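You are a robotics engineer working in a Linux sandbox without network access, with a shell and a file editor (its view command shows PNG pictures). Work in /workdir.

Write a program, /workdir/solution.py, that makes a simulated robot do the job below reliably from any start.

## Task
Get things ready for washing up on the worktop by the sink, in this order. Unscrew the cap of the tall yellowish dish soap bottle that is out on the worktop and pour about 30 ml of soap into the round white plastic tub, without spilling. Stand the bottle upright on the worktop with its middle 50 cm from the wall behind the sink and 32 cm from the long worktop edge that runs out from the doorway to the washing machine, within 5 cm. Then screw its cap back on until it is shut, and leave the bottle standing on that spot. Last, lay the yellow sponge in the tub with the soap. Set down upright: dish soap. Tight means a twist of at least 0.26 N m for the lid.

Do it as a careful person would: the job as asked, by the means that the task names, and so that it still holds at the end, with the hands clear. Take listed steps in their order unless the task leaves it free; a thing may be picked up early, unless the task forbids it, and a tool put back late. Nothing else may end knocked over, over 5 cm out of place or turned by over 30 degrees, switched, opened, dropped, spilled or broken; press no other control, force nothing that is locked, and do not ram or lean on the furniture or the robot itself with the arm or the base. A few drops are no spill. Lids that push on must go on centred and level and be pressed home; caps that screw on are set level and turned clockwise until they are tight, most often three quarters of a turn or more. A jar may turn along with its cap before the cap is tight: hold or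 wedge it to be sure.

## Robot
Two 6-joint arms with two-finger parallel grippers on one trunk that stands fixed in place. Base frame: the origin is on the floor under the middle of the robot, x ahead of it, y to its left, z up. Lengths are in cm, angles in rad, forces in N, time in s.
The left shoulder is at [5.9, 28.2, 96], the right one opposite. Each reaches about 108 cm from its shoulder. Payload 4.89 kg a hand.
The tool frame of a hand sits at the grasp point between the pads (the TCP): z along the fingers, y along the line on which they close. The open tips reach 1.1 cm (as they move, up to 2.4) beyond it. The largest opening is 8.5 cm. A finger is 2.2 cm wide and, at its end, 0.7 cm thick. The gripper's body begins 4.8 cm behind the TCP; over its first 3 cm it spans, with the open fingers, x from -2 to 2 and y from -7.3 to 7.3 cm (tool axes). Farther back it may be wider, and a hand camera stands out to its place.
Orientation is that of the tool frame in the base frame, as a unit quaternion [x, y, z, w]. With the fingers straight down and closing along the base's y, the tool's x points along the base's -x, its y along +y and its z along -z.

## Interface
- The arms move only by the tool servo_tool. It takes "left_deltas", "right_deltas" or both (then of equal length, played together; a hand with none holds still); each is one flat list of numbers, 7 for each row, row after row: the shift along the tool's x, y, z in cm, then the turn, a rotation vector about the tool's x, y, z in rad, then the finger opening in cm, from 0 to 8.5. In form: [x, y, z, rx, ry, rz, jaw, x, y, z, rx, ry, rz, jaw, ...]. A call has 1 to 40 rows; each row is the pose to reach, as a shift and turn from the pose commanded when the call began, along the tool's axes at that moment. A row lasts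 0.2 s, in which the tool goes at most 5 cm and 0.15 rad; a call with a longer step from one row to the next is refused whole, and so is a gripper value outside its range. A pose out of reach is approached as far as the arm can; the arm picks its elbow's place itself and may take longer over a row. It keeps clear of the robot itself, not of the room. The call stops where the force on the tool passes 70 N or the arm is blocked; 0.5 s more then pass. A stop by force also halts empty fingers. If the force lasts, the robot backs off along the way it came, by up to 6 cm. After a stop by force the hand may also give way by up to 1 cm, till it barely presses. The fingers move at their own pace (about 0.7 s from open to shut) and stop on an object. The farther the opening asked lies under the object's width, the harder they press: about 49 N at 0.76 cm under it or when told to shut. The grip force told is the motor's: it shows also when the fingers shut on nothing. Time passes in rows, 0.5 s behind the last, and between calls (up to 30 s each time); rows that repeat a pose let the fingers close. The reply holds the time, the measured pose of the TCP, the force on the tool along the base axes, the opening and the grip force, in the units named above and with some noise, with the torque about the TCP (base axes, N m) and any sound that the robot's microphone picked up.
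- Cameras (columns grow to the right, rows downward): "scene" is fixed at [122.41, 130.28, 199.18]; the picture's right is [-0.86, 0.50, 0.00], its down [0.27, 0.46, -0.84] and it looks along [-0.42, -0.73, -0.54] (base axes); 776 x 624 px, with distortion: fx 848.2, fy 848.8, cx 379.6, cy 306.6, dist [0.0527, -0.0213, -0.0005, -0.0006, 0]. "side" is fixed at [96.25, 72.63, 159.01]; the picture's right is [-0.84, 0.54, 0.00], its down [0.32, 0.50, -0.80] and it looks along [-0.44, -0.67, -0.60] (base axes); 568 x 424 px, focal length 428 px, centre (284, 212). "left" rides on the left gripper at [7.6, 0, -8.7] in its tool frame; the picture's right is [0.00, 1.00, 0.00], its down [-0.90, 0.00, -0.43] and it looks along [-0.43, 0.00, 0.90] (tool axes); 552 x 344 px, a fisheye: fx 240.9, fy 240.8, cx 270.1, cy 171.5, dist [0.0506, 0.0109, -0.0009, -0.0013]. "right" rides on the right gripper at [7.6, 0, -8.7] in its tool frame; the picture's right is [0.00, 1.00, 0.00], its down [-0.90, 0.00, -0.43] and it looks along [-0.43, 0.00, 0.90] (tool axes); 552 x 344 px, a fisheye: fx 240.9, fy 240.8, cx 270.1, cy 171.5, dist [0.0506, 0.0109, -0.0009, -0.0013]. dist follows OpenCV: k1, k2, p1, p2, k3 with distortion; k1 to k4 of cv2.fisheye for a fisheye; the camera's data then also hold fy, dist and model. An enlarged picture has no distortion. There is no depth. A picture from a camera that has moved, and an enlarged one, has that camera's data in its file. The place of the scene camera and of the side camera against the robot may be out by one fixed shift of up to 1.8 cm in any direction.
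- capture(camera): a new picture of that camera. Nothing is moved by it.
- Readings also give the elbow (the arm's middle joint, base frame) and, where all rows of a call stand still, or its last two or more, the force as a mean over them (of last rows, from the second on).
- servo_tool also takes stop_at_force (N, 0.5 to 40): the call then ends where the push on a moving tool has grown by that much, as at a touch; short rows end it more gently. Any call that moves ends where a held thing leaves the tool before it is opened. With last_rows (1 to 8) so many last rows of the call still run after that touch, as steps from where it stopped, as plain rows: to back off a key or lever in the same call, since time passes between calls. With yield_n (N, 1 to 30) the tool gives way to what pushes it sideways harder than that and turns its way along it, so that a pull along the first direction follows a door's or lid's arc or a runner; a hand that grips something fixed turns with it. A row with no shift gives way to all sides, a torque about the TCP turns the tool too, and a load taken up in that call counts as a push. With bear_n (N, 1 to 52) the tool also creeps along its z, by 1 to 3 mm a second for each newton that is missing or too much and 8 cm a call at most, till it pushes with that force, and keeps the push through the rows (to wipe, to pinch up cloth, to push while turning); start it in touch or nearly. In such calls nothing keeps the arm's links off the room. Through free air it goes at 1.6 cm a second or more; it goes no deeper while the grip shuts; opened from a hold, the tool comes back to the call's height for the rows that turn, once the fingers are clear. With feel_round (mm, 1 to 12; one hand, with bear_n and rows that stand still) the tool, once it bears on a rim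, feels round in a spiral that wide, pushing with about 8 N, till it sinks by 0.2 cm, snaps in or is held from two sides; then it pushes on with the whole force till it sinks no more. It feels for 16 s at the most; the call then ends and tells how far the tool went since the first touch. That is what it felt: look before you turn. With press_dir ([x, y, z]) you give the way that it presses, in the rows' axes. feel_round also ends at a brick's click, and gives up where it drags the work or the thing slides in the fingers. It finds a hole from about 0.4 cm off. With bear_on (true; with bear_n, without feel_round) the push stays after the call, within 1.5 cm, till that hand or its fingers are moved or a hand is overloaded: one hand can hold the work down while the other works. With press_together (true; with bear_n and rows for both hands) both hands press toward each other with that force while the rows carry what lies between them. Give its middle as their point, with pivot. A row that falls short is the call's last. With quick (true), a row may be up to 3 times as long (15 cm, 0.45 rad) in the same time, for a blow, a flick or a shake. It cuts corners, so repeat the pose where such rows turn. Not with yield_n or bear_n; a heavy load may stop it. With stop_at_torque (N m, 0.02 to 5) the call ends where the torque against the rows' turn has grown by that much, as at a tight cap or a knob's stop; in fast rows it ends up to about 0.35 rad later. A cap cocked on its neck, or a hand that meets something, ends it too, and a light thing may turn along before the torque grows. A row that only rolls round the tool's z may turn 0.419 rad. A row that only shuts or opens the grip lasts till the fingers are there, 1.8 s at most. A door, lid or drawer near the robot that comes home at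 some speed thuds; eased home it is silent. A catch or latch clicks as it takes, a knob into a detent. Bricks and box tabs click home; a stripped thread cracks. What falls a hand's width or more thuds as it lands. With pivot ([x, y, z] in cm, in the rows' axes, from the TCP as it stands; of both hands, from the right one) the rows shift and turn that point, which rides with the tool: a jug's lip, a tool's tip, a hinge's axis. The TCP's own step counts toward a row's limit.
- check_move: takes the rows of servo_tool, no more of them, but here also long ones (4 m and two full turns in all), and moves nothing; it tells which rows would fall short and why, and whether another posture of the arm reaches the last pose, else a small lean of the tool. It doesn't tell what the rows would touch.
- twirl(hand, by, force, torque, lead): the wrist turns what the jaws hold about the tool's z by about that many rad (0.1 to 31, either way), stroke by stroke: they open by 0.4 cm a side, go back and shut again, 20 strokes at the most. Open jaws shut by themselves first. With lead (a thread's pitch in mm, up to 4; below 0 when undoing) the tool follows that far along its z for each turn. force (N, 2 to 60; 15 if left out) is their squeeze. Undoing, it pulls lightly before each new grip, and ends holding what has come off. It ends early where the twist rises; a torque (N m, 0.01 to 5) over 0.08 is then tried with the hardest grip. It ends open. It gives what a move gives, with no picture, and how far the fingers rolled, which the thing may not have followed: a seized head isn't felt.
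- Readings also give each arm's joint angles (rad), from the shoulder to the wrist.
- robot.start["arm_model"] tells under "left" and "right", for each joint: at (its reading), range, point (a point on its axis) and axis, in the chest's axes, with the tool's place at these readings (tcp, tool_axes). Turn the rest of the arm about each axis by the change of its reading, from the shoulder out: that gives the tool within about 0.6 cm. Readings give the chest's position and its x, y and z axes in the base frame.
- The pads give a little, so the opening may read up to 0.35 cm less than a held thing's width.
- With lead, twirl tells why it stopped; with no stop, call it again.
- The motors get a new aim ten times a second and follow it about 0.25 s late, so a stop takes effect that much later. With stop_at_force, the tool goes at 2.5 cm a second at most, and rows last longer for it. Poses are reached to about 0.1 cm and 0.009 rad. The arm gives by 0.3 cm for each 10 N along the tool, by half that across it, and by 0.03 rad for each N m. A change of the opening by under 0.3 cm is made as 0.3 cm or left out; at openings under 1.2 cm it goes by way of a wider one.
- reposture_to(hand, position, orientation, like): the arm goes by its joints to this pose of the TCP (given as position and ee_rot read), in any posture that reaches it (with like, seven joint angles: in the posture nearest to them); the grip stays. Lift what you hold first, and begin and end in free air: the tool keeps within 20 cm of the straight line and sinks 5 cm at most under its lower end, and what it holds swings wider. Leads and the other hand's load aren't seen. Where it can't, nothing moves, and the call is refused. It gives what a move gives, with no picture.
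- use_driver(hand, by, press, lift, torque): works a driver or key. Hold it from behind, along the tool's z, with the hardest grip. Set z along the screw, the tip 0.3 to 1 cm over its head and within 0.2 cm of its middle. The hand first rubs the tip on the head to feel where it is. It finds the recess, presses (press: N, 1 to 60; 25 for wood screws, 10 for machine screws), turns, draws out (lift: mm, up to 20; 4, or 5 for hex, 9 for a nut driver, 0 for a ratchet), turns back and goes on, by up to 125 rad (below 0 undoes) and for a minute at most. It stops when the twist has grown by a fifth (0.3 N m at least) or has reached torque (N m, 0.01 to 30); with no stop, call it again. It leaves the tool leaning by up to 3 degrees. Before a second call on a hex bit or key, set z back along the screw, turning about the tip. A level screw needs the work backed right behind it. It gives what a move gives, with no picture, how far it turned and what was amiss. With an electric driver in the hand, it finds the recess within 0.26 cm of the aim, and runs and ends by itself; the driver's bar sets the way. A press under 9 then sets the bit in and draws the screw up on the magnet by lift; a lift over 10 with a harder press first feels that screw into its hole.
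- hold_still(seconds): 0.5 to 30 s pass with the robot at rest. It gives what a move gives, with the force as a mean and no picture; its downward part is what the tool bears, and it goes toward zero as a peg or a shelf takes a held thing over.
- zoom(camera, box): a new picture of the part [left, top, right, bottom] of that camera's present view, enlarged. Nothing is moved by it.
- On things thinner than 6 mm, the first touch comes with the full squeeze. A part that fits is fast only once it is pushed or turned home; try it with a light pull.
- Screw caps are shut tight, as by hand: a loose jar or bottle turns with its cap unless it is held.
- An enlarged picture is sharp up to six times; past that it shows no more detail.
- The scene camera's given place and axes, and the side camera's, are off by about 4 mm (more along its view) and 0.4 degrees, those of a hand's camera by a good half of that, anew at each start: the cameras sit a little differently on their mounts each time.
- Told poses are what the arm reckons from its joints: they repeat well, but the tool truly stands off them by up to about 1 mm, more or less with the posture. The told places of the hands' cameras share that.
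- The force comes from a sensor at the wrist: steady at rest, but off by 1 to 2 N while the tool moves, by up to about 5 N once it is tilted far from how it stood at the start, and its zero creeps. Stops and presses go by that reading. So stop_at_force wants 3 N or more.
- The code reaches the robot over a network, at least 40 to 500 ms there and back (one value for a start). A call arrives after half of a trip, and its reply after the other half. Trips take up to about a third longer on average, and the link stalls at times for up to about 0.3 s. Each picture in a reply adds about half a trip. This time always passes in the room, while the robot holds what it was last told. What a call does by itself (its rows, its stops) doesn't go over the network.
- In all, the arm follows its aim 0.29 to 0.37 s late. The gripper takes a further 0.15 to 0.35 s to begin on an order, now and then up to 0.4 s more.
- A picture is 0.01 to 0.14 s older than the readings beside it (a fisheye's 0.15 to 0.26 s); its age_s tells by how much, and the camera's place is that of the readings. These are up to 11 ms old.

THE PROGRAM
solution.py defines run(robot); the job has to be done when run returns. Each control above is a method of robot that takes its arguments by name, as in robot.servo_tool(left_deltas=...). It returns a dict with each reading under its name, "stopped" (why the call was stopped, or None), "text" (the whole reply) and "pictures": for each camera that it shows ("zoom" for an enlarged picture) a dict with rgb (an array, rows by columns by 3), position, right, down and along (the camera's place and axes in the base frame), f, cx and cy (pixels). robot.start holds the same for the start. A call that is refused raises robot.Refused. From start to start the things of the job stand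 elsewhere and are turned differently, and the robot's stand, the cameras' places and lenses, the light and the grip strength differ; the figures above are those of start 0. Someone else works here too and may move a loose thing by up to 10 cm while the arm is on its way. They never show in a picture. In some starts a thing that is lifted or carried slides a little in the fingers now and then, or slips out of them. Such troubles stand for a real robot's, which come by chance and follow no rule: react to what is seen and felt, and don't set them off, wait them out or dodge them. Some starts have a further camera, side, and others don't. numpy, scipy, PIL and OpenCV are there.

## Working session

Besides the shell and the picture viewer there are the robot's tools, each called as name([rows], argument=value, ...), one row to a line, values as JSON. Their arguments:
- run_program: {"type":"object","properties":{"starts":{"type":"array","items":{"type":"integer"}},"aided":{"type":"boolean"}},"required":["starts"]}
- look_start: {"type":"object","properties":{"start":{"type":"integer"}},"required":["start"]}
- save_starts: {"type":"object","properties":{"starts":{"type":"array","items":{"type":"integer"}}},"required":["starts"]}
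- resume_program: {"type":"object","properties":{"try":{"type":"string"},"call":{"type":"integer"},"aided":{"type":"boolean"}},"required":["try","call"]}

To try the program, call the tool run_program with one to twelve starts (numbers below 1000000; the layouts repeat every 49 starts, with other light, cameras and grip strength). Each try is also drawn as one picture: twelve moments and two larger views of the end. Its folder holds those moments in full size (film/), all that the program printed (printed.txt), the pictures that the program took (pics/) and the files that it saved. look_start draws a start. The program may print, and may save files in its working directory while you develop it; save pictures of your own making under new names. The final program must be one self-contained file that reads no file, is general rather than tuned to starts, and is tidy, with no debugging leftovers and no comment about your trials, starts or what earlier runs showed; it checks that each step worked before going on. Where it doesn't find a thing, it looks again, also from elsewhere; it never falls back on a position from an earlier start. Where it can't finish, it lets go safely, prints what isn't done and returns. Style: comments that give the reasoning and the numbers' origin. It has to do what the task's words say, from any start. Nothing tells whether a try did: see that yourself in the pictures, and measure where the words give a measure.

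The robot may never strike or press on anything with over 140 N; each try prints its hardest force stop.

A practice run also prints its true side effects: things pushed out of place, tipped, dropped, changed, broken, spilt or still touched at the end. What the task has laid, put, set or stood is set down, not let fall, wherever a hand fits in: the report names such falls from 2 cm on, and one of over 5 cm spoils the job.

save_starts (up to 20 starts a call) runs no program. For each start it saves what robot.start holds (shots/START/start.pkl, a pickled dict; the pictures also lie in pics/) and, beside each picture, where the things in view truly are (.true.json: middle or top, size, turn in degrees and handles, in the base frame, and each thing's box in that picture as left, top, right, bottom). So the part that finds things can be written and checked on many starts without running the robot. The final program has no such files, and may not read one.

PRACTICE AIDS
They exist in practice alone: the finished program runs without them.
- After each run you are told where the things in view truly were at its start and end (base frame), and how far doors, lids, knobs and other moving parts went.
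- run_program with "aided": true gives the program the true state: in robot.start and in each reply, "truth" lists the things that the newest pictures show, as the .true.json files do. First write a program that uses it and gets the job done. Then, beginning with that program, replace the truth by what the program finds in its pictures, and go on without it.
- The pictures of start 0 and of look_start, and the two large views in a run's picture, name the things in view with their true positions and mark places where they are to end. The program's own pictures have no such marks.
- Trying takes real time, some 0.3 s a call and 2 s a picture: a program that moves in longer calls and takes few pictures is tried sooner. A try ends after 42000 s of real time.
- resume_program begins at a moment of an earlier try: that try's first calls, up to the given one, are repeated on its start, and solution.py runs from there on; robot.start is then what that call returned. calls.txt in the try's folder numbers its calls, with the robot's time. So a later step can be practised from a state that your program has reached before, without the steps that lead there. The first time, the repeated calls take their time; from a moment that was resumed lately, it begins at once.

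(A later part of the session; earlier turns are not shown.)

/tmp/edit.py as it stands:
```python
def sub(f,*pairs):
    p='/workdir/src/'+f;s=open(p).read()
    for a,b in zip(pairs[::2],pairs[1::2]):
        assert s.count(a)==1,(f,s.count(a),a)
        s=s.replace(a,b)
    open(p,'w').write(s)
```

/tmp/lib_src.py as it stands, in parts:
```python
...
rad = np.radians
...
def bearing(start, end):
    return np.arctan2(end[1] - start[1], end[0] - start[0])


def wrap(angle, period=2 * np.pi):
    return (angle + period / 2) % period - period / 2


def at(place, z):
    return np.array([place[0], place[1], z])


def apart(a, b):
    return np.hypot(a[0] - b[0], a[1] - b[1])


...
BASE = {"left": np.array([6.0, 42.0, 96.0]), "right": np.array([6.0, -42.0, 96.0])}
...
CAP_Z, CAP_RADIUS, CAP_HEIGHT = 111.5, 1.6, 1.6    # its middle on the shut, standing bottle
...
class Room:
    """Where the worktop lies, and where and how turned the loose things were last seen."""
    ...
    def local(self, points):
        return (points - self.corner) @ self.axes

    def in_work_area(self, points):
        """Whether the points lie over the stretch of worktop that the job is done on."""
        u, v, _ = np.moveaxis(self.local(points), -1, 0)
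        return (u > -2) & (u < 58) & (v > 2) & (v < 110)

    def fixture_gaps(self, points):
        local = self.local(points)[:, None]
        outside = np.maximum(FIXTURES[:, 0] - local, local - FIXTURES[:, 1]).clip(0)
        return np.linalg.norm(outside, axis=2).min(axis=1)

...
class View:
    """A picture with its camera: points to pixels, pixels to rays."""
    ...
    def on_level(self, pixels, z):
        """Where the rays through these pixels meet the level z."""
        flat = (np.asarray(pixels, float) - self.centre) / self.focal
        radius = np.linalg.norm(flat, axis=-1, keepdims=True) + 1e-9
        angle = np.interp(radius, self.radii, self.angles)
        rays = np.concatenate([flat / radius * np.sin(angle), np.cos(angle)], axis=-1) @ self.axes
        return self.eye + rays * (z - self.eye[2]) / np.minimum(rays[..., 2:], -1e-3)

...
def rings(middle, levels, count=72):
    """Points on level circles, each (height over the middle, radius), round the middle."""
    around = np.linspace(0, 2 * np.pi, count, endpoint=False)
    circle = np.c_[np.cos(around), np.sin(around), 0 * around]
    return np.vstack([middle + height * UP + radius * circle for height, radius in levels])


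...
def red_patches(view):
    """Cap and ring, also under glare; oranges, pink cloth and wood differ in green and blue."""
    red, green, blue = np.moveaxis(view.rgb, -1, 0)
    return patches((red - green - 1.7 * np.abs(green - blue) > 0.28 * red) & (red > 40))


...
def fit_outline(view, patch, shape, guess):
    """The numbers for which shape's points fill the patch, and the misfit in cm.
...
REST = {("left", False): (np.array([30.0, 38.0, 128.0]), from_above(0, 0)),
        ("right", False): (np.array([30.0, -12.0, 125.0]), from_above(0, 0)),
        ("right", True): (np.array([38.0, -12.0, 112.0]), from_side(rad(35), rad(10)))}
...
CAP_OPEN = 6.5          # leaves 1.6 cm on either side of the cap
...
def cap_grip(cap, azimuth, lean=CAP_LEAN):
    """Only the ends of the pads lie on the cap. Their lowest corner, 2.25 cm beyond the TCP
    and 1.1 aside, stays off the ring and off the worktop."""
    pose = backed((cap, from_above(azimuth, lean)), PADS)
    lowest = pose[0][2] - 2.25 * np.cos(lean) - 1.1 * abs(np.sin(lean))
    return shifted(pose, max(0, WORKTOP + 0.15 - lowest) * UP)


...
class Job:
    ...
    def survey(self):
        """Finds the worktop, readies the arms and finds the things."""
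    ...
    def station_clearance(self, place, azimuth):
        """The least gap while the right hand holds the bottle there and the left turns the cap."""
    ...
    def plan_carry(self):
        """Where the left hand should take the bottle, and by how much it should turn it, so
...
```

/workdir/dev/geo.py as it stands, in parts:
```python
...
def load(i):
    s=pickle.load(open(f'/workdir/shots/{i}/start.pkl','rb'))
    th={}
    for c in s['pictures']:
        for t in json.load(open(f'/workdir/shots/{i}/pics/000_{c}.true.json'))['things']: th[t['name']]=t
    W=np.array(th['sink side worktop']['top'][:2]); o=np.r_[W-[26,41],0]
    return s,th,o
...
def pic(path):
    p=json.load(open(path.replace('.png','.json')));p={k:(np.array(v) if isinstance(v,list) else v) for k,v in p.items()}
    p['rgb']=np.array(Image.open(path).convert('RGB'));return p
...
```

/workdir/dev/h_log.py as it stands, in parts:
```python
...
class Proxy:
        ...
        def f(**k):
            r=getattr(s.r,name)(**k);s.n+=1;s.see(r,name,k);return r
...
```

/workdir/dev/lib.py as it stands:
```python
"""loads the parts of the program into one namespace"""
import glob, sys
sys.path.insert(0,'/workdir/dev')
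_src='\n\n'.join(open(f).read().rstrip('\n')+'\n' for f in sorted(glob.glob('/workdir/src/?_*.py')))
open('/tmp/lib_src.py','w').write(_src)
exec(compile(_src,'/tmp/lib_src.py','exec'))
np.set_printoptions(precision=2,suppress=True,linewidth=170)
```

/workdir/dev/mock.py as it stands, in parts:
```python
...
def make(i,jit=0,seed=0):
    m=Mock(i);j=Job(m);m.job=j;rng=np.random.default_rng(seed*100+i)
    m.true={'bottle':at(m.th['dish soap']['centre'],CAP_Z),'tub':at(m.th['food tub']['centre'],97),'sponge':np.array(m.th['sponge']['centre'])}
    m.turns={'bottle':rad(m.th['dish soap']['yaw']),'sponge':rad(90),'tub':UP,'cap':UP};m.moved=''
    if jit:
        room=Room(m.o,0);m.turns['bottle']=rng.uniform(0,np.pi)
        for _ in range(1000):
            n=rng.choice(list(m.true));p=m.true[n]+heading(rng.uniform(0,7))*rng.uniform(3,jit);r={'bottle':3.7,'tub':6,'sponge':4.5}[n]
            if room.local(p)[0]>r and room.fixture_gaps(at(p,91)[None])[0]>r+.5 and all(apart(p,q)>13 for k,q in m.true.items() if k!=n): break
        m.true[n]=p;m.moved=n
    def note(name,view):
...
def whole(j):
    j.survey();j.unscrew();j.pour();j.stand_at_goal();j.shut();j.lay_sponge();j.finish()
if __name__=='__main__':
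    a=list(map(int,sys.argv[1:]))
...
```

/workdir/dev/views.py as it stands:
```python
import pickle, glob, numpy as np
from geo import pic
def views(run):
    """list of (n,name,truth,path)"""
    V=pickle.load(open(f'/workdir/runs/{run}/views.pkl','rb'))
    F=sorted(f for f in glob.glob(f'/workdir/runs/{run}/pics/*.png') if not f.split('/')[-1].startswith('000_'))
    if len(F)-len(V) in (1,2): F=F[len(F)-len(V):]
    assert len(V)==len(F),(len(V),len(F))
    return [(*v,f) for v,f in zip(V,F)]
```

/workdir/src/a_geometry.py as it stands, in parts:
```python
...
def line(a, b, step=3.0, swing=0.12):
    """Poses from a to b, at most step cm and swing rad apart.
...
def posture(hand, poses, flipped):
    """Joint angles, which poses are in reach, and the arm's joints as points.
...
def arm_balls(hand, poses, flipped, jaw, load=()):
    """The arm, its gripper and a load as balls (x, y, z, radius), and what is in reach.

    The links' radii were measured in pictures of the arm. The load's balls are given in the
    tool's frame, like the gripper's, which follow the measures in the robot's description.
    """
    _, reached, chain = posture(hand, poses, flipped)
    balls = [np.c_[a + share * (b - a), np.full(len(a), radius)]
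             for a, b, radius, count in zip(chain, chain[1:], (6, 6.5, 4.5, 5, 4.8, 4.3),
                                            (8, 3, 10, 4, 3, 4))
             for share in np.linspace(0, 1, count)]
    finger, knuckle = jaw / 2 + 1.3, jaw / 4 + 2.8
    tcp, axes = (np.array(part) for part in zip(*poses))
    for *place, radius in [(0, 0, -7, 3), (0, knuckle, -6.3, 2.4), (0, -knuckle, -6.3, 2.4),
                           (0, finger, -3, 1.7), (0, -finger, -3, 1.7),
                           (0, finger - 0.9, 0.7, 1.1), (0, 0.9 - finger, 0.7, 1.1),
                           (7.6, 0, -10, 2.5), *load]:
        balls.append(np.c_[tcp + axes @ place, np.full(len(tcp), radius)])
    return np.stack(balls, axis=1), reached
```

View /tmp/m.png

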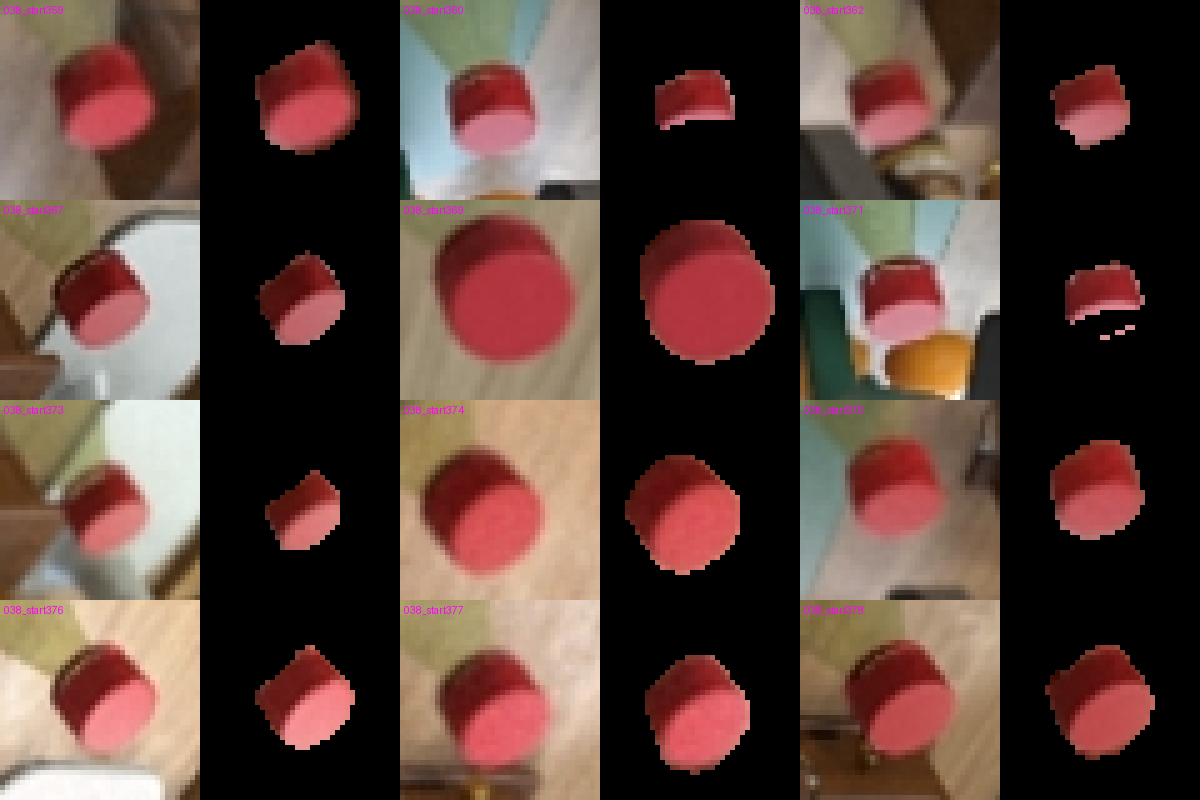

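```bash
cd /workdir; cat > dev/t_bot5.py <<'E'
import sys,glob,os,re,pickle; sys.path.insert(0,'/workdir/dev')
from lib import *
from views import views; from geo import pic, load
from multiprocessing import Pool
def stats(v,room,tag):
    r,g,b=np.moveaxis(v.rgb,-1,0);val=(r-g-1.7*np.abs(g-b))/r;out=[]
    for patch in red_patches(v):
        m=v.on_level(patch.mean(axis=0),CAP_Z);low=room.local(v.on_level(patch.mean(axis=0),91))
        if not (room.in_work_area(m) or room.in_work_area(v.on_level(patch.mean(axis=0),91))): continue
        cloth=2<low[0]<29 and -3<low[1]<28
        x,mis=fit_outline(v,patch,capped_ring,m[:2]);q=val[patch[:,1],patch[:,0]]
        out.append((tag,cloth,len(patch),float(np.median(q)),float(np.percentile(q,90)),float(mis),room.local(at(x,0))[:2],bool(room.in_work_area(m)),round(v.focal[0])))
    return out
def run(d):
    name=os.path.basename(d);room=Room(load(int(name.split('start')[1])%49)[2],0)
    return sum((stats(View(pic(f)),room,f[14:]) for f in sorted(glob.glob(d+'/pics/*.png'))),[])
def shot(i):
    s,th,o=load(i);return sum((stats(View(p),Room(o,0),f'shot{i}/{c}') for c,p in s['pictures'].items()),[])
with Pool(2) as P: R=sum(P.map(run,sorted(glob.glob('/workdir/runs/038_*'))),[])+sum(P.map(shot,range(40)),[])
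pickle.dump(R,open('/tmp/red.pkl','wb'))
C=[r for r in R if r[1]];O=[r for r in R if not r[1]]
print(len(C),len(O))
for n,S in(('cloth',C),('other',O)):
    for k in(3,4): print(n,k,np.percentile([r[k] for r in S],[0,1,5,25,50,75,95,99,100]).round(2))
print('cloth, reddest');[print(r) for r in sorted(C,key=lambda r:-r[4])[:12]]
print('cloth, best fit');[print(r) for r in sorted([r for r in C if r[7]],key=lambda r:r[5])[:12]]
print('other good fit, least red');[print(r) for r in sorted([r for r in O if r[5]<.55 and r[7]],key=lambda r:r[4])[:25]]
E
OMP_NUM_THREADS=1 python3 dev/t_bot5.py
```

```text
969 605
cloth 3 [0.28 0.28 0.29 0.31 0.32 0.33 0.35 0.36 0.48]
cloth 4 [0.28 0.29 0.29 0.35 0.37 0.39 0.41 0.44 0.52]
other 3 [0.29 0.3  0.33 0.53 0.64 0.69 0.75 0.78 0.83]
other 4 [0.3  0.33 0.39 0.7  0.74 0.76 0.79 0.81 0.91]
cloth, reddest
('shot17/right', np.True_, 3284, 0.48280152678489685, 0.5235060453414917, 6.004654060538826, array([ 2.85, 26.18]), True, 241)
('shot18/scene', np.True_, 64, 0.43454670906066895, 0.4560939371585846, 1.2930360343590372, array([30.83, 21.75]), True, 651)
('shot6/scene', np.True_, 5005, 0.40391314029693604, 0.45454058051109314, 7.730734072888205, array([39.47, 35.47]), True, 848)
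('shot8/right', np.True_, 49, 0.3262649178504944, 0.4520578384399414, 1.708817216687137, array([ 1.55, 18.75]), True, 241)
('038_start375/pics/180_zoom.png', np.True_, 265, 0.34391433000564575, 0.4445559084415436, 5.079673059689658, array([11.47, 47.63]), True, 553)
('shot29/right', np.True_, 35, 0.34341174364089966, 0.4436890780925751, 2.017071565492998, array([-5.4 , 16.06]), False, 241)
('038_start375/pics/000_right.png', np.True_, 124, 0.3283713459968567, 0.44114550948143005, 0.9674418205310651, array([ 1.03, 20.61]), True, 241)
('038_start367/pics/012_zoom.png', np.True_, 56, 0.34461063146591187, 0.4385243058204651, 5.866009377474502, array([ 1.33, 29.83]), True, 893)
('038_start369/pics/000_side.png', np.True_, 29, 0.3466580808162689, 0.4370991587638855, 0.7428453407150455, array([22.21, 30.06]), True, 459)
('038_start369/pics/000_side.png', np.True_, 25, 0.3503696024417877, 0.4367463290691376, 0.8843125264236291, array([16.69, 27.94]), True, 459)
('shot10/right', np.True_, 219, 0.3527257442474365, 0.43503886461257935, 2.9008935170247154, array([ 2.42, 18.38]), True, 241)
('shot36/left', np.True_, 1860, 0.36583730578422546, 0.4327668249607086, 5.6488359078849975, array([ 1.55, 37.19]), True, 241)
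cloth, best fit
('038_start362/pics/033_zoom.png', np.True_, 204, 0.3287830948829651, 0.38086503744125366, 0.2531800005761067, array([12.04, 51.13]), True, 286)
('038_start362/pics/205_left.png', np.True_, 48, 0.31413543224334717, 0.34172704815864563, 0.3183921051552547, array([ 9.03, 37.73]), True, 241)
('038_start371/pics/014_left.png', np.True_, 71, 0.32769885659217834, 0.38580024242401123, 0.37394832252059923, array([ 9.13, 37.72]), True, 241)
('038_start371/pics/023_left.png', np.True_, 97, 0.32199156284332275, 0.36953702569007874, 0.4356027695400535, array([10.72, 38.38]), True, 241)
('shot5/left', np.True_, 60, 0.3312233090400696, 0.3742900788784027, 0.46966276663675477, array([ 8.01, 36.89]), True, 241)
('038_start371/pics/015_zoom.png', np.True_, 464, 0.3032759130001068, 0.3783966898918152, 0.5020228771832564, array([ 9.88, 38.63]), True, 526)
('038_start371/pics/023_left.png', np.True_, 58, 0.33331942558288574, 0.4070793092250824, 0.5513876197969545, array([ 8.61, 37.17]), True, 241)
('shot11/right', np.True_, 73, 0.3264642059803009, 0.39716246724128723, 0.5837001588448816, array([-0.  , 19.95]), True, 241)
('038_start376/pics/000_right.png', np.True_, 57, 0.3120819330215454, 0.35717612504959106, 0.60003691198122, array([ 2.44, 30.47]), True, 241)
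('038_start360/pics/000_left.png', np.True_, 42, 0.3300668001174927, 0.37350669503211975, 0.6078774268006231, array([ 9.37, 34.69]), True, 241)
('038_start374/pics/226_left.png', np.True_, 197, 0.3255750834941864, 0.372454434633255, 0.6248967807709689, array([12.27, 43.91]), True, 241)
('shot18/right', np.True_, 90, 0.31448692083358765, 0.34985437989234924, 0.6261336677974201, array([ 5.56, 26.65]), True, 241)
other good fit, least red
('038_start373/pics/027_zoom.png', np.False_, 11357, 0.5425432920455933, 0.6459968090057373, 0.039973150473908564, array([23.48, 93.9 ]), True, 429)
('038_start362/pics/111_zoom.png', np.False_, 660, 0.5782528519630432, 0.6667571663856506, 0.4000795027037615, array([ 41.41, 106.12]), True, 565)
('038_start362/pics/100_zoom.png', np.False_, 652, 0.5558279752731323, 0.6681817770004272, 0.5077531786041706, array([ 43.52, 108.51]), True, 565)
('038_start369/pics/009_left.png', np.False_, 609, 0.6018458008766174, 0.6704816818237305, 0.20490000665653754, array([ 5.09, 67.06]), True, 241)
('shot24/scene', np.False_, 662, 0.6135916709899902, 0.6717301607131958, 0.04284816403978599, array([18.87, 90.82]), True, 848)
('shot20/left', np.False_, 199, 0.4214319884777069, 0.6778631210327148, 0.19759571206735144, array([20.94, 82.76]), True, 241)
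('038_start360/pics/000_side.png', np.False_, 225, 0.6548061370849609, 0.67911297082901, 0.333943403649008, array([26.99, 71.5 ]), True, 552)
('038_start369/pics/010_zoom.png', np.False_, 9864, 0.6032070517539978, 0.6794627904891968, 0.05288904805845182, array([ 4.97, 67.01]), True, 836)
('038_start373/pics/025_zoom.png', np.False_, 11530, 0.6162128448486328, 0.6794811487197876, 0.032609392501473294, array([23.41, 93.85]), True, 601)
('shot30/side', np.False_, 288, 0.6586853265762329, 0.6810024380683899, 0.21573755957704605, array([23.37, 93.35]), True, 582)
('shot16/right', np.False_, 118, 0.4642716646194458, 0.6853224039077759, 0.4136976395986564, array([22.43, 78.92]), True, 241)
('shot1/scene', np.False_, 746, 0.606148898601532, 0.6893500089645386, 0.062260875409916185, array([22.22, 80.29]), True, 649)
('038_start369/pics/188_left.png', np.False_, 275, 0.6069999933242798, 0.6918261647224426, 0.0697318072713584, array([31.26, 50.29]), True, 241)
('shot30/right', np.False_, 96, 0.4467751681804657, 0.6920727491378784, 0.47634820254422183, array([23.49, 94.72]), True, 241)
('038_start373/pics/000_scene.png', np.False_, 574, 0.6705124378204346, 0.6921951770782471, 0.19099827701046965, array([22.41, 93.49]), True, 848)
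('shot18/scene', np.False_, 489, 0.6095237731933594, 0.6953336596488953, 0.06136067619120265, array([ 5.99, 81.37]), True, 651)
('038_start369/pics/146_left.png', np.False_, 271, 0.6118485927581787, 0.6964675784111023, 0.05498954676367951, array([31.33, 50.35]), True, 241)
('038_start369/pics/151_left.png', np.False_, 269, 0.6197561621665955, 0.6980953216552734, 0.05714616337400861, array([31.36, 50.36]), True, 241)
('shot23/side', np.False_, 229, 0.6745598316192627, 0.6988207101821899, 0.2334157782832364, array([24.21, 78.46]), True, 582)
('shot13/left', np.False_, 170, 0.4316098690032959, 0.7004058361053467, 0.26699211317950744, array([18.8 , 82.07]), True, 241)
('shot23/right', np.False_, 209, 0.49143749475479126, 0.7024877667427063, 0.0700871309045136, array([25.53, 79.87]), True, 241)
('038_start367/pics/000_side.png', np.False_, 197, 0.43560028076171875, 0.7032299041748047, 0.39038929614698015, array([18.17, 93.04]), True, 582)
('shot24/side', np.False_, 196, 0.6798220276832581, 0.7036268711090088, 0.10397634390495974, array([18.51, 90.33]), True, 582)
('038_start376/pics/009_left.png', np.False_, 265, 0.4476836919784546, 0.704200804233551, 0.4209046412988439, array([12.38, 93.38]), True, 241)
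('shot37/scene', np.False_, 556, 0.5923869609832764, 0.7042676210403442, 0.11096875844990967, array([25.75, 64.68]), True, 595)
```

```bash
cd /workdir; python3 - <<'E'
import pickle,numpy as np,sys
sys.path.insert(0,'dev')
from geo import load
R=pickle.load(open('/tmp/red.pkl','rb'))
O=[r for r in R if not r[1]]
f=lambda r:print(r[0],r[2],round(r[3],2),round(r[4],2),'mis',round(r[5],2),r[6].round(0),r[7],r[8])
print('weak');[f(r) for r in sorted(O,key=lambda r:r[4]) if r[4]<.64]
print('shots and first views: red, fit<.9, not the bottle')
for r in R:
    t=r[0]
    if t.startswith('shot'): i=int(t[4:].split('/')[0])
    elif '009_left' in t or '014_left' in t or '000_' in t: i=int(t.split('start')[1].split('/')[0])%49
    else: continue
    s,th,o=load(i);b=(np.array(th['dish soap']['centre'])-o)[:2]
    if r[4]>.53 and r[7] and (np.linalg.norm(r[6]-b)>4 or r[5]>.5): print('BOTTLE' if np.linalg.norm(r[6]-b)<4 else 'other ',round(np.linalg.norm(r[6]-b),1),end=' ');f(r)
E
```

```text
weak
038_start362/pics/018_zoom.png 26 0.29 0.3 mis 3.16 [28. 83.] True 593
038_start371/pics/152_zoom.png 93 0.3 0.32 mis 2.88 [37. 52.] True 952
038_start376/pics/136_zoom.png 26 0.29 0.32 mis 2.98 [37. 51.] True 912
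038_start374/pics/184_zoom.png 31 0.3 0.33 mis 2.98 [36. 52.] True 993
038_start359/pics/018_zoom.png 52 0.3 0.33 mis 2.66 [23. 81.] True 596
038_start360/pics/143_zoom.png 97 0.31 0.33 mis 2.88 [37. 52.] True 929
038_start360/pics/143_zoom.png 70 0.31 0.33 mis 2.92 [37. 52.] True 929
038_start359/pics/135_zoom.png 586 0.31 0.33 mis 2.34 [39. 51.] True 912
038_start362/pics/032_zoom.png 60 0.31 0.33 mis 3.0 [20. 82.] True 596
038_start369/pics/120_zoom.png 249 0.3 0.34 mis 2.69 [35. 53.] True 951
038_start359/pics/090_zoom.png 31 0.31 0.34 mis 2.97 [10. 52.] True 596
038_start367/pics/136_zoom.png 28 0.31 0.34 mis 2.91 [37. 51.] True 912
038_start359/pics/015_zoom.png 108 0.31 0.34 mis 2.53 [23. 83.] True 592
038_start374/pics/182_zoom.png 31 0.3 0.34 mis 2.96 [36. 51.] True 912
038_start375/pics/136_zoom.png 33 0.32 0.35 mis 2.89 [34. 50.] True 926
038_start362/pics/037_zoom.png 70 0.31 0.35 mis 2.99 [20. 82.] True 597
038_start359/pics/111_zoom.png 26 0.31 0.35 mis 2.99 [10. 52.] True 565
038_start376/pics/136_zoom.png 25 0.31 0.35 mis 2.9 [35. 50.] True 912
038_start359/pics/106_right.png 27 0.31 0.35 mis 2.69 [-3. 45.] True 241
038_start371/pics/152_zoom.png 38 0.3 0.35 mis 2.88 [36. 51.] True 952
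038_start362/pics/039_zoom.png 87 0.31 0.36 mis 2.94 [20. 82.] True 597
038_start374/pics/182_zoom.png 1100 0.33 0.37 mis 2.05 [38. 51.] True 912
038_start375/pics/138_zoom.png 78 0.31 0.37 mis 2.8 [32. 50.] True 985
038_start375/pics/138_zoom.png 115 0.31 0.37 mis 2.58 [34. 50.] True 985
038_start360/pics/141_zoom.png 528 0.33 0.37 mis 2.45 [40. 53.] True 912
038_start359/pics/095_right.png 34 0.32 0.37 mis 2.64 [-7. 60.] True 241
038_start374/pics/184_zoom.png 1399 0.33 0.38 mis 1.91 [37. 51.] True 993
038_start359/pics/135_zoom.png 38 0.32 0.38 mis 2.92 [34. 51.] True 912
038_start375/pics/136_zoom.png 144 0.33 0.39 mis 2.44 [36. 50.] True 926
038_start371/pics/150_zoom.png 630 0.34 0.39 mis 2.42 [40. 53.] True 920
038_start375/pics/138_zoom.png 2951 0.34 0.39 mis 1.36 [35. 52.] True 985
038_start373/pics/145_zoom.png 576 0.33 0.39 mis 2.36 [39. 53.] True 945
038_start376/pics/136_zoom.png 895 0.32 0.39 mis 2.1 [38. 52.] True 912
038_start375/pics/136_zoom.png 2733 0.34 0.4 mis 1.44 [37. 53.] True 926
038_start362/pics/135_zoom.png 633 0.33 0.4 mis 2.39 [40. 52.] True 912
038_start373/pics/143_zoom.png 553 0.34 0.41 mis 2.26 [39. 52.] True 912
038_start374/pics/184_zoom.png 1641 0.34 0.41 mis 2.06 [37. 53.] True 993
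038_start362/pics/137_zoom.png 892 0.34 0.42 mis 2.24 [39. 52.] True 969
038_start375/pics/101_zoom.png 299 0.4 0.43 mis 2.62 [ 4. 57.] True 664
038_start359/pics/135_zoom.png 1166 0.36 0.43 mis 2.08 [38. 54.] True 912
038_start375/pics/112_zoom.png 442 0.4 0.43 mis 2.56 [ 4. 57.] True 671
038_start378/pics/095_right.png 31 0.36 0.44 mis 2.87 [ 1. 46.] True 241
038_start362/pics/106_right.png 73 0.36 0.45 mis 1.92 [-1. 77.] True 241
038_start378/pics/106_right.png 65 0.35 0.45 mis 3.0 [ 1. 44.] True 241
038_start377/pics/136_zoom.png 1076 0.35 0.45 mis 1.87 [37. 53.] True 926
038_start362/pics/095_right.png 37 0.36 0.46 mis 2.64 [ 0. 64.] True 241
038_start374/pics/182_zoom.png 100 0.36 0.46 mis 2.83 [34. 50.] True 912
038_start369/pics/095_zoom.png 452 0.44 0.47 mis 2.77 [ 8. 58.] True 543
038_start377/pics/136_zoom.png 130 0.39 0.51 mis 2.73 [35. 50.] True 926
038_start367/pics/116_zoom.png 293 0.47 0.55 mis 1.92 [68. 68.] True 626
038_start377/pics/107_right.png 28 0.41 0.56 mis 2.91 [10. 36.] True 241
shot13/right 31 0.42 0.56 mis 1.79 [ 23. 102.] True 241
038_start360/pics/121_zoom.png 404 0.46 0.58 mis 2.13 [57. 59.] True 559
shot1/right 33 0.45 0.61 mis 1.48 [ 30. 108.] True 241
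shot25/right 28 0.46 0.61 mis 1.81 [ 29. 108.] True 241
shot24/right 28 0.44 0.62 mis 2.12 [ 28. 105.] True 241
shot30/right 57 0.46 0.63 mis 1.03 [ 28. 110.] True 241
038_start375/pics/091_zoom.png 957 0.5 0.63 mis 2.21 [ 4. 56.] True 600
038_start373/pics/000_right.png 99 0.47 0.63 mis 0.57 [24. 94.] True 241
038_start367/pics/091_zoom.png 166 0.57 0.63 mis 2.92 [-3. 60.] False 589
038_start374/pics/000_right.png 25 0.47 0.64 mis 1.82 [ 28. 107.] True 241
shot35/right 26 0.48 0.64 mis 1.92 [ 28. 108.] True 241
038_start378/pics/100_zoom.png 715 0.49 0.64 mis 2.26 [ 4. 62.] True 586
038_start360/pics/117_zoom.png 647 0.52 0.64 mis 2.13 [ 1. 50.] True 559
shots and first views: red, fit<.9, not the bottle
BOTTLE 0.4 038_start359/pics/000_left.png 159 0.57 0.74 mis 0.78 [22. 78.] True 241
BOTTLE 2.6 038_start359/pics/000_side.png 249 0.66 0.7 mis 0.6 [20. 77.] True 582
BOTTLE 1.1 038_start360/pics/000_left.png 162 0.62 0.75 mis 0.57 [29. 72.] True 241
BOTTLE 1.1 038_start360/pics/009_left.png 148 0.59 0.76 mis 0.7 [29. 72.] True 241
BOTTLE 0.7 038_start362/pics/000_left.png 46 0.52 0.66 mis 1.59 [31. 79.] True 241
other  29.1 038_start362/pics/000_right.png 31 0.44 0.65 mis 1.71 [ 30. 108.] True 241
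BOTTLE 0.5 038_start367/pics/000_right.png 121 0.46 0.72 mis 0.78 [20. 91.] True 241
other  23.3 038_start367/pics/000_right.png 68 0.47 0.68 mis 0.84 [ 32. 112.] True 241
BOTTLE 0.9 038_start371/pics/000_left.png 116 0.56 0.72 mis 0.84 [32. 72.] True 241
BOTTLE 0.6 038_start371/pics/009_left.png 138 0.58 0.74 mis 0.62 [32. 72.] True 241
BOTTLE 2.0 038_start373/pics/000_left.png 68 0.46 0.64 mis 1.14 [25. 94.] True 241
BOTTLE 0.5 038_start373/pics/000_right.png 99 0.47 0.63 mis 0.57 [24. 94.] True 241
BOTTLE 1.6 038_start373/pics/009_left.png 164 0.46 0.66 mis 0.62 [24. 95.] True 241
BOTTLE 0.9 038_start374/pics/000_right.png 122 0.46 0.69 mis 1.01 [ 7. 83.] True 241
other  32.3 038_start374/pics/000_right.png 25 0.47 0.64 mis 1.82 [ 28. 107.] True 241
BOTTLE 1.9 038_start376/pics/000_right.png 93 0.59 0.68 mis 1.04 [13. 94.] True 241
BOTTLE 2.9 038_start376/pics/000_scene.png 159 0.54 0.71 mis 1.45 [10. 91.] True 680
BOTTLE 1.0 038_start377/pics/000_right.png 95 0.5 0.68 mis 1.14 [14. 82.] True 241
BOTTLE 1.9 038_start378/pics/000_right.png 132 0.5 0.73 mis 1.05 [16. 84.] True 241
other  28.9 shot1/right 33 0.45 0.61 mis 1.48 [ 30. 108.] True 241
BOTTLE 1.5 shot1/left 69 0.48 0.65 mis 1.68 [26. 79.] True 241
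BOTTLE 0.8 shot2/right 215 0.49 0.72 mis 0.8 [ 7. 69.] True 241
other  34.1 shot4/right 50 0.45 0.7 mis 1.18 [ 28. 109.] True 241
BOTTLE 0.2 shot5/left 184 0.63 0.76 mis 0.63 [25. 78.] True 241
BOTTLE 0.4 shot6/right 320 0.5 0.73 mis 0.58 [ 5. 67.] True 241
BOTTLE 1.5 shot8/right 133 0.48 0.71 mis 0.54 [22. 83.] True 241
BOTTLE 0.7 shot11/left 106 0.5 0.72 mis 0.63 [29. 70.] True 241
other  21.0 shot13/right 31 0.42 0.56 mis 1.79 [ 23. 102.] True 241
BOTTLE 1.8 shot15/right 124 0.55 0.69 mis 1.08 [ 9. 83.] True 241
BOTTLE 0.8 shot16/left 142 0.45 0.72 mis 0.63 [23. 78.] True 241
BOTTLE 2.2 shot16/side 229 0.68 0.74 mis 0.53 [20. 78.] True 582
BOTTLE 1.0 shot18/right 116 0.62 0.77 mis 0.95 [ 6. 81.] True 241
BOTTLE 1.0 shot18/side 187 0.65 0.73 mis 0.55 [ 5. 80.] True 582
BOTTLE 1.5 shot19/left 88 0.66 0.74 mis 1.05 [32. 80.] True 241
BOTTLE 1.2 shot20/right 92 0.5 0.7 mis 0.85 [21. 84.] True 241
BOTTLE 0.6 shot21/left 178 0.62 0.77 mis 0.6 [23. 79.] True 241
other  15.3 shot24/right 28 0.44 0.62 mis 2.12 [ 28. 105.] True 241
BOTTLE 1.3 shot25/right 127 0.43 0.71 mis 0.54 [18. 82.] True 241
other  29.4 shot25/right 28 0.46 0.61 mis 1.81 [ 29. 108.] True 241
BOTTLE 1.0 shot27/right 88 0.61 0.74 mis 0.6 [19. 95.] True 241
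other  9.1 shot27/right 27 0.48 0.66 mis 2.07 [ 25. 100.] True 241
other  16.5 shot30/right 57 0.46 0.63 mis 1.03 [ 28. 110.] True 241
BOTTLE 0.7 shot31/right 107 0.45 0.66 mis 1.24 [ 7. 83.] True 241
BOTTLE 0.5 shot32/left 197 0.46 0.73 mis 0.63 [25. 75.] True 241
BOTTLE 1.0 shot33/right 99 0.44 0.69 mis 1.0 [13. 94.] True 241
other  25.6 shot33/right 29 0.47 0.65 mis 1.51 [ 32. 109.] True 241
BOTTLE 0.4 shot33/left 69 0.51 0.67 mis 1.44 [13. 93.] True 241
BOTTLE 2.5 shot34/right 111 0.53 0.7 mis 0.94 [15. 84.] True 241
BOTTLE 1.7 shot35/right 111 0.45 0.68 mis 1.0 [16. 84.] True 241
other  28.5 shot35/right 26 0.48 0.64 mis 1.92 [ 28. 108.] True 241
BOTTLE 1.8 shot35/left 187 0.5 0.66 mis 1.04 [16. 81.] True 241
BOTTLE 3.0 shot35/side 167 0.47 0.72 mis 0.59 [13. 84.] True 428
BOTTLE 3.1 shot38/right 159 0.47 0.69 mis 0.94 [ 6. 73.] True 241
BOTTLE 1.4 shot39/right 186 0.51 0.71 mis 0.52 [17. 67.] True 241
```

```bash
cd /workdir; mkdir -p dev/bak/src_038 && cp src/*.py dev/bak/src_038/; cp /tmp/edit.py dev/edit.py; cat > dev/t_station.py <<'E'
import sys; sys.path.insert(0,'/workdir/dev')
from mock import *
from multiprocessing import Pool
def one(a):
    i,seed=a
    m,j=make(i,10 if seed else 0,seed);j.survey();j.left.jaw=CAP_OPEN
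    try:
        b,after,place=j.plan_carry()
    except Trouble as e: return -9,i,seed,str(e)
    az=j.room.turns['bottle']+after-b;toward=bearing(BASE['right'],place);az=toward+wrap(az-toward,np.pi)
    g=[j.station_clearance(place+d,az+rad(e)) for d in rings(np.zeros(3),[(0,.6)],4) for e in(-6,6)]
    return round(j.station_clearance(place,az),1),round(min(g),1),i,seed,m.moved,j.room.local(place)[:2],round(np.degrees(az-toward))
for r in sorted(Pool(2).map(one,[(i,s) for i in range(40) for s in range(3)]),key=lambda r:r[0])[:25]: print(*r)
E
OMP_NUM_THREADS=1 python3 dev/t_station.py
```

```text
2.4 2.5 0 0  [21. 67.] -10
2.4 2.5 0 1 bottle [21. 67.] -10
2.4 2.5 0 2 tub [21. 67.] -10
2.4 2.5 1 0  [21. 77.] -10
2.4 2.5 1 1 tub [21. 77.] -10
2.4 2.5 1 2 bottle [17.53 77.65] -10
2.4 2.5 3 0  [21. 67.] -10
2.4 2.5 3 2 sponge [21. 67.] -10
2.4 -100.0 4 0  [21. 77.] -10
2.4 -100.0 4 1 tub [21. 77.] -10
2.4 -100.0 4 2 tub [21. 77.] -10
2.4 2.5 5 0  [25.3 77.7] -10
2.4 2.5 5 1 sponge [25.3 77.7] -10
2.4 2.5 5 2 tub [25.3 77.7] -10
2.4 2.5 6 0  [ 4.4 66.5] -10
2.4 2.5 7 0  [26.4 70.7] -10
2.4 2.5 7 1 sponge [26.4 70.7] -10
2.4 2.5 7 2 tub [26.4 70.7] -10
2.4 -100.0 8 0  [21. 77.] -10
2.4 -100.0 8 1 sponge [21. 77.] -10
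2.4 -100.0 8 2 sponge [21. 77.] -10
2.4 2.4 9 0  [23.3 69.8] -10
2.4 2.4 9 1 bottle [26.03 65.23] -10
2.4 2.4 9 2 tub [23.3 69.8] -10
2.4 2.5 10 0  [21. 72.] -10
```

```bash
cd /workdir; sed -n '1,/hold_bottle/p' runs/038_start374/log.txt | grep -E "note|plan_carry|carry_by" | cut -c1-200; python3 - <<'E'
import sys; sys.path.insert(0,'/workdir/dev')
from mock import *
m,j=make(31);j.survey();j.left.jaw=CAP_OPEN
for p,t in (([61.49,42.1],None),([61.33,42.14],None)):
    cap=at(p,CAP_Z);toward=bearing(BASE['right'],cap);j.room.things['bottle']=cap
    print(toward,[(o,round(j.station_clearance(cap,toward+rad(o)),1)) for o in range(-50,31,5)])
E
```

```text
   #6 note bottle [ 60.4   47.28 111.5 ] 1.95
   #7 note bottle [ 60.31  47.06 111.5 ] 2.09
   #7 note tub [64.82 -1.54 97.  ] [0. 0. 1.]
   #8 note tub [64.92 -1.64 97.  ] [0. 0. 1.]
   #8 note sponge [ 70.82 -25.12  91.74] 1.63
   #9 note sponge [ 70.08 -23.46  92.8 ] 1.57
   #11 note bottle [ 59.94  47.26 111.5 ] 2.3
   #12 note tub [64.61 -1.34 97.  ] [0. 0. 1.]
#12 26s plan_carry -> (np.float64(0.7944877561090417), np.float64(-0.6948346044248842), array([ 61.33,  42.14, 111.5 ]))
   #14 note bottle [ 59.95  47.28 111.5 ] 1.99
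   #16 note bottle [ 59.88  47.21 111.5 ] 2.06
#23 52s carry_by_cap -> None
   #25 note bottle [ 61.49  42.18 111.5 ] 0.73
   #26 note tub [64.62 -1.34 97.  ] [0. 0. 1.]
#26 55s plan_carry -> (np.float64(-0.03695550889659783), np.float64(0.043457758035308595), array([ 61.49,  42.18, 111.5 ]))
   #28 note bottle [ 61.48  42.24 111.5 ] 0.73
   #30 note bottle [ 61.38  42.23 111.5 ] 0.7
#37 74s carry_by_cap -> None
   #39 note bottle [ 61.62  42.1  111.5 ] 0.8
   #40 note tub [64.62 -1.34 97.  ] [0. 0. 1.]
#40 75s plan_carry -> (np.float64(-0.0027701309892517205), np.float64(0.006331032940587564), array([ 61.62,  42.1 , 111.5 ]))
   #42 note bottle [ 61.59  42.11 111.5 ] 0.8
   #44 note bottle [ 61.52  42.13 111.5 ] 0.8
#51 94s carry_by_cap -> None
   #53 note bottle [ 61.72  42.08 111.5 ] 0.8
   #54 note tub [64.62 -1.24 97.  ] [0. 0. 1.]
#54 95s plan_carry -> (np.float64(-0.0038828666762301), np.float64(0.007777929504967763), array([ 61.33,  42.14, 111.5 ]))
   #56 note bottle [ 61.69  42.03 111.5 ] 0.8
   #58 note bottle [ 61.64  42.12 111.5 ] 0.8
#65 113s carry_by_cap -> None
   #67 note bottle [ 61.37  42.06 111.5 ] 0.84
   #68 note tub [64.62 -1.34 97.  ] [0. 0. 1.]
   #71 note bottle [ 61.37  42.07 111.5 ] 0.84
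   #73 note bottle [ 61.38  42.06 111.5 ] 0.84
0.9875558541722257 [(-50, -100.0), (-45, -100.0), (-40, -100.0), (-35, -100.0), (-30, -100.0), (-25, -100.0), (-20, -100.0), (-15, -100.0), (-10, np.float64(2.4)), (-5, np.float64(2.4)), (0, np.float64(2.5)), (5, np.float64(2.5)), (10, -100.0), (15, -100.0), (20, -100.0), (25, -100.0), (30, -100.0)]
0.9891007895556292 [(-50, -100.0), (-45, -100.0), (-40, -100.0), (-35, -100.0), (-30, -100.0), (-25, -100.0), (-20, -100.0), (-15, -100.0), (-10, np.float64(2.4)), (-5, np.float64(2.4)), (0, np.float64(2.5)), (5, np.float64(2.5)), (10, np.float64(2.4)), (15, -100.0), (20, -100.0), (25, -100.0), (30, -100.0)]
```

```bash
cd /workdir; cat > dev/mc.py <<'E'
"""mock on random layouts with noisy perception: mc.py first last"""
import sys; sys.path.insert(0,'/workdir/dev')
from mock import *
from multiprocessing import Pool
L=[geo.load(i) for i in range(40)]
B=np.array([(np.array(th['dish soap']['centre'])-o)[:2] for s,th,o in L]);T=np.array([(np.array(th['food tub']['centre'])-o)[:2] for s,th,o in L]);del L
def one(seed):
    rng=np.random.default_rng(seed);m,j=make(int(rng.integers(40)));room=Room(m.o+[*rng.normal(0,.3,2),0],rng.normal(0,.004));true=Room(m.o,0)
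    lib.find_corner=lambda v:(room.corner,room.angle)
    while True:
        b=true.place(*(B[rng.integers(40)]+rng.uniform(-3,3,2)),CAP_Z);t=true.place(*(T[rng.integers(40)]+rng.uniform(-3,3,2)),97)
        if true.local(b)[0]>4 and true.local(t)[0]>6 and true.fixture_gaps(at(b,91)[None])[0]>4.5 and true.fixture_gaps(at(t,92)[None])[0]>6 and apart(t,b)>14 and apart(t,true.goal)>13 and apart(t,BASE['right'])<104: break
    m.true['bottle'],m.true['tub']=b,t;m.turns['bottle']=rng.uniform(0,np.pi)
    def note(name,view):
        j.room.things[name]=m.true[name]+[*rng.normal(0,.15,2),0]
        j.room.turns[name]=m.turns[name]+(rng.normal(0,.06) if name=='bottle' else 0);return True
    j.note=note;j.confirm=lambda n,h:note(n,None)
    carry=j.carry_by_cap
    def c(*a): carry(*a);m.true['bottle']=m.true['bottle']+[*rng.normal(0,.25,2),0];m.turns['bottle']+=rng.normal(0,.05)
    j.carry_by_cap=c;t0=time.time()
    try: whole(j);e=''
    except Exception as x: e=repr(x)+str([f.name for f in traceback.extract_tb(x.__traceback__)][2:])
    return seed,m.o[:2],(b-m.o)[:2].round(),(t-m.o)[:2].round(),m.carries,round(m.gap,1),m.where,round(time.time()-t0,1),e
if __name__=='__main__':
    seeds=range(*map(int,sys.argv[1:3])) if sys.argv[1]!='-' else list(map(int,sys.argv[2:]))
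    R=Pool(2).map(one,seeds,1)
    print('carries',np.bincount([r[4] for r in R]),'fails',sum(bool(r[-1]) for r in R),'of',len(R),'time',np.mean([r[-2] for r in R]))
    for r in R:
        if r[-1] or r[4]>2 or r[5]<-.5: print(*r)
E
OMP_NUM_THREADS=1 timeout 570 python3 dev/mc.py 0 240
```

```text
(no output)
```

```bash
cd /workdir; OMP_NUM_THREADS=1 timeout 200 python3 dev/mc.py 0 8; uptime; free -g
```

```text
carries [0 5 2 1] fails 0 of 8 time 13.149999999999999
4 [ 53. -40.] [25. 77.] [31. 35.] 3 -0.0 ['lay_sponge', 'pick_sponge'] 14.6 
 10:27:29 up  2:57,  0 users,  load average: 1.95, 1.86, 1.23
               total        used        free      shared  buff/cache   available
Mem:               3           0           3           0           0           3
Swap:              0           0           0
```

```bash
cd /workdir; OMP_NUM_THREADS=1 python3 - <<'E' 2>&1 | head -40
import sys; sys.path.insert(0,'/workdir/dev')
import mc,cProfile,pstats,time
t=time.time();print(mc.one(1));print(time.time()-t)
cProfile.run('mc.one(1)','/tmp/p');pstats.Stats('/tmp/p').sort_stats('cumtime').print_stats(22)
E
```

```text
(1, array([ 48., -45.]), array([19., 82.]), array([37., 30.]), 2, np.float64(-0.0), ['lay_sponge', 'pick_sponge'], 9.3, '')
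9.27661943435669
Tue Dec 29 10:28:02 2026    /tmp/p

         6846759 function calls in 15.932 seconds

   Ordered by: cumulative time
   List reduced from 341 to 22 due to restriction <22>

   ncalls  tottime  percall  cumtime  percall filename:lineno(function)
        1    0.000    0.000   15.932   15.932 {built-in method builtins.exec}
        1    0.000    0.000   15.932   15.932 <string>:1(<module>)
        1    0.000    0.000   15.932   15.932 /workdir/dev/mc.py:7(one)
        1    0.000    0.000   15.928   15.928 /workdir/dev/mock.py:76(whole)
     3860    0.061    0.000   12.095    0.003 /tmp/lib_src.py:735(balls)
     2562    0.150    0.000   12.029    0.005 /tmp/lib_src.py:739(clearance)
     3860    1.716    0.000   11.995    0.003 /tmp/lib_src.py:158(arm_balls)
        1    0.000    0.000    6.159    6.159 /tmp/lib_src.py:1695(lay_sponge)
        1    0.000    0.000    5.691    5.691 /tmp/lib_src.py:1136(unscrew)
     1294    0.045    0.000    5.478    0.004 /tmp/lib_src.py:1573(sponge_room)
       14    0.016    0.001    5.352    0.382 /tmp/lib_src.py:1583(tub_options)
        1    0.000    0.000    4.882    4.882 /tmp/lib_src.py:1052(hold_bottle)
        2    0.016    0.008    4.449    2.224 /tmp/lib_src.py:1013(plan_carry)
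      346    0.020    0.000    4.140    0.012 /tmp/lib_src.py:998(station_clearance)
     4119    1.186    0.000    3.867    0.001 /tmp/lib_src.py:123(posture)
        1    0.000    0.000    3.752    3.752 /tmp/lib_src.py:1664(settle_sponge)
        4    0.000    0.000    3.571    0.893 /tmp/lib_src.py:1667(plan)
       11    0.000    0.000    3.182    0.289 /tmp/lib_src.py:967(hover)
        3    0.000    0.000    2.149    0.716 /tmp/lib_src.py:1637(hover_over_tub)
        5    0.000    0.000    1.966    0.393 /workdir/dev/mock.py:61(w)
        3    0.000    0.000    1.870    0.623 /tmp/lib_src.py:1639(grip)
```

```bash
cd /workdir; cat > /tmp/e2.py <<'E'
import sys; sys.path.insert(0,'/workdir/dev')
from edit import sub
s=open('/workdir/src/a_geometry.py').read()
old=s[s.index('    _, reached, chain = posture(hand, poses, flipped)\n'):]
sub('a_geometry.py',old,'''    _, reached, chain = posture(hand, poses, flipped)
    counts, radii = (8, 3, 10, 4, 3, 4), (6, 6.5, 4.5, 5, 4.8, 4.3)
    links = [np.linspace(a, b, count, axis=1) for a, b, count in zip(chain, chain[1:], counts)]
    finger, knuckle = jaw / 2 + 1.3, jaw / 4 + 2.8
    parts = np.array([(0, 0, -7, 3), (0, knuckle, -6.3, 2.4), (0, -knuckle, -6.3, 2.4),
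                      (0, finger, -3, 1.7), (0, -finger, -3, 1.7),
                      (0, finger - 0.9, 0.7, 1.1), (0, 0.9 - finger, 0.7, 1.1),
                      (7.6, 0, -10, 2.5), *load])
    centres = np.hstack([*links, [tcp + parts[:, :3] @ axes.T for tcp, axes in poses]])
    radii = np.r_[np.repeat(radii, counts), parts[:, 3]]
    return np.dstack([centres, np.tile(radii, (len(poses), 1))]), reached
''')
E
python3 /tmp/e2.py; OMP_NUM_THREADS=1 python3 - <<'E'
import sys,time; sys.path.insert(0,'/workdir/dev')
from lib import *
old={};exec(open('/workdir/dev/bak/src_038/a_geometry.py').read(),old)
ps=line(REST['left',False],cap_grip(np.array([80,10,111.]),.3))
for p in(ps,ps[:1]):
  for load in((),[(0,0,1.65,1.8),(1,2,3,4)]):
    a=old['arm_balls']('left',p,False,5,load);b=arm_balls('left',p,False,5,load);print(a[0].shape,b[0].shape,np.abs(a[0]-b[0]).max())
for f in(old['arm_balls'],arm_balls):
    t=time.time();[f('left',ps[:5],False,5) for _ in range(300)];print((time.time()-t)/.3,'ms')
E
(OMP_NUM_THREADS=1 python3 dev/mc.py 0 200 > /tmp/mc0.txt 2>&1; cat /tmp/mc0.txt)
```

```text
(28, 40, 4) (28, 40, 4) 2.842170943040401e-14
(28, 42, 4) (28, 42, 4) 2.842170943040401e-14
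(1, 40, 4) (1, 40, 4) 1.4210854715202004e-14
(1, 42, 4) (1, 42, 4) 1.4210854715202004e-14
2.0666639010111494 ms
1.1746970812479656 ms
Still running in the background as job /tmp/bash_jobs.1000/5cedc110b756 (pid 2288).
```

```bash
cat /tmp/mc0.txt | cut -c1-260
```

```text
carries [ 32 151  10   4   2   1] fails 2 of 200 time 9.097000000000001
4 [ 53. -40.] [25. 77.] [31. 35.] 3 -0.0 ['lay_sponge', 'pick_sponge'] 10.2 
55 [ 48. -35.] [12. 94.] [42. 27.] 5 1.5 ['pour', 'dip'] 11.6 Trouble('there is no room to move the sponge')['lay_sponge', 'pick_sponge', 'hover', '<lambda>', 'plan_sponge', 'best_of']
58 [ 48. -35.] [25. 77.] [37. 36.] 4 -0.0 ['lay_sponge', 'pick_sponge'] 12.1 
134 [ 53. -35.] [22. 94.] [ 9. 32.] 4 -0.0 ['lay_sponge', 'pick_sponge'] 12.9 
168 [ 43. -40.] [31. 70.] [40. 28.] 1 -0.0 ['lay_sponge', 'pick_sponge'] 7.1 Trouble('there is no room to reach into the tub')['lay_sponge', 'settle_sponge', 'hover_over_tub', 'hover', 'grip', 'plan', 'best_of']
170 [ 53. -35.] [15. 80.] [32. 34.] 3 -0.0 ['lay_sponge', 'pick_sponge'] 10.6 
185 [ 48. -35.] [27. 66.] [22. 32.] 3 -0.0 ['lay_sponge', 'pick_sponge'] 11.0 
193 [ 53. -40.] [18. 83.] [18. 46.] 3 -0.0 ['lay_sponge', 'pick_sponge'] 11.5 
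```

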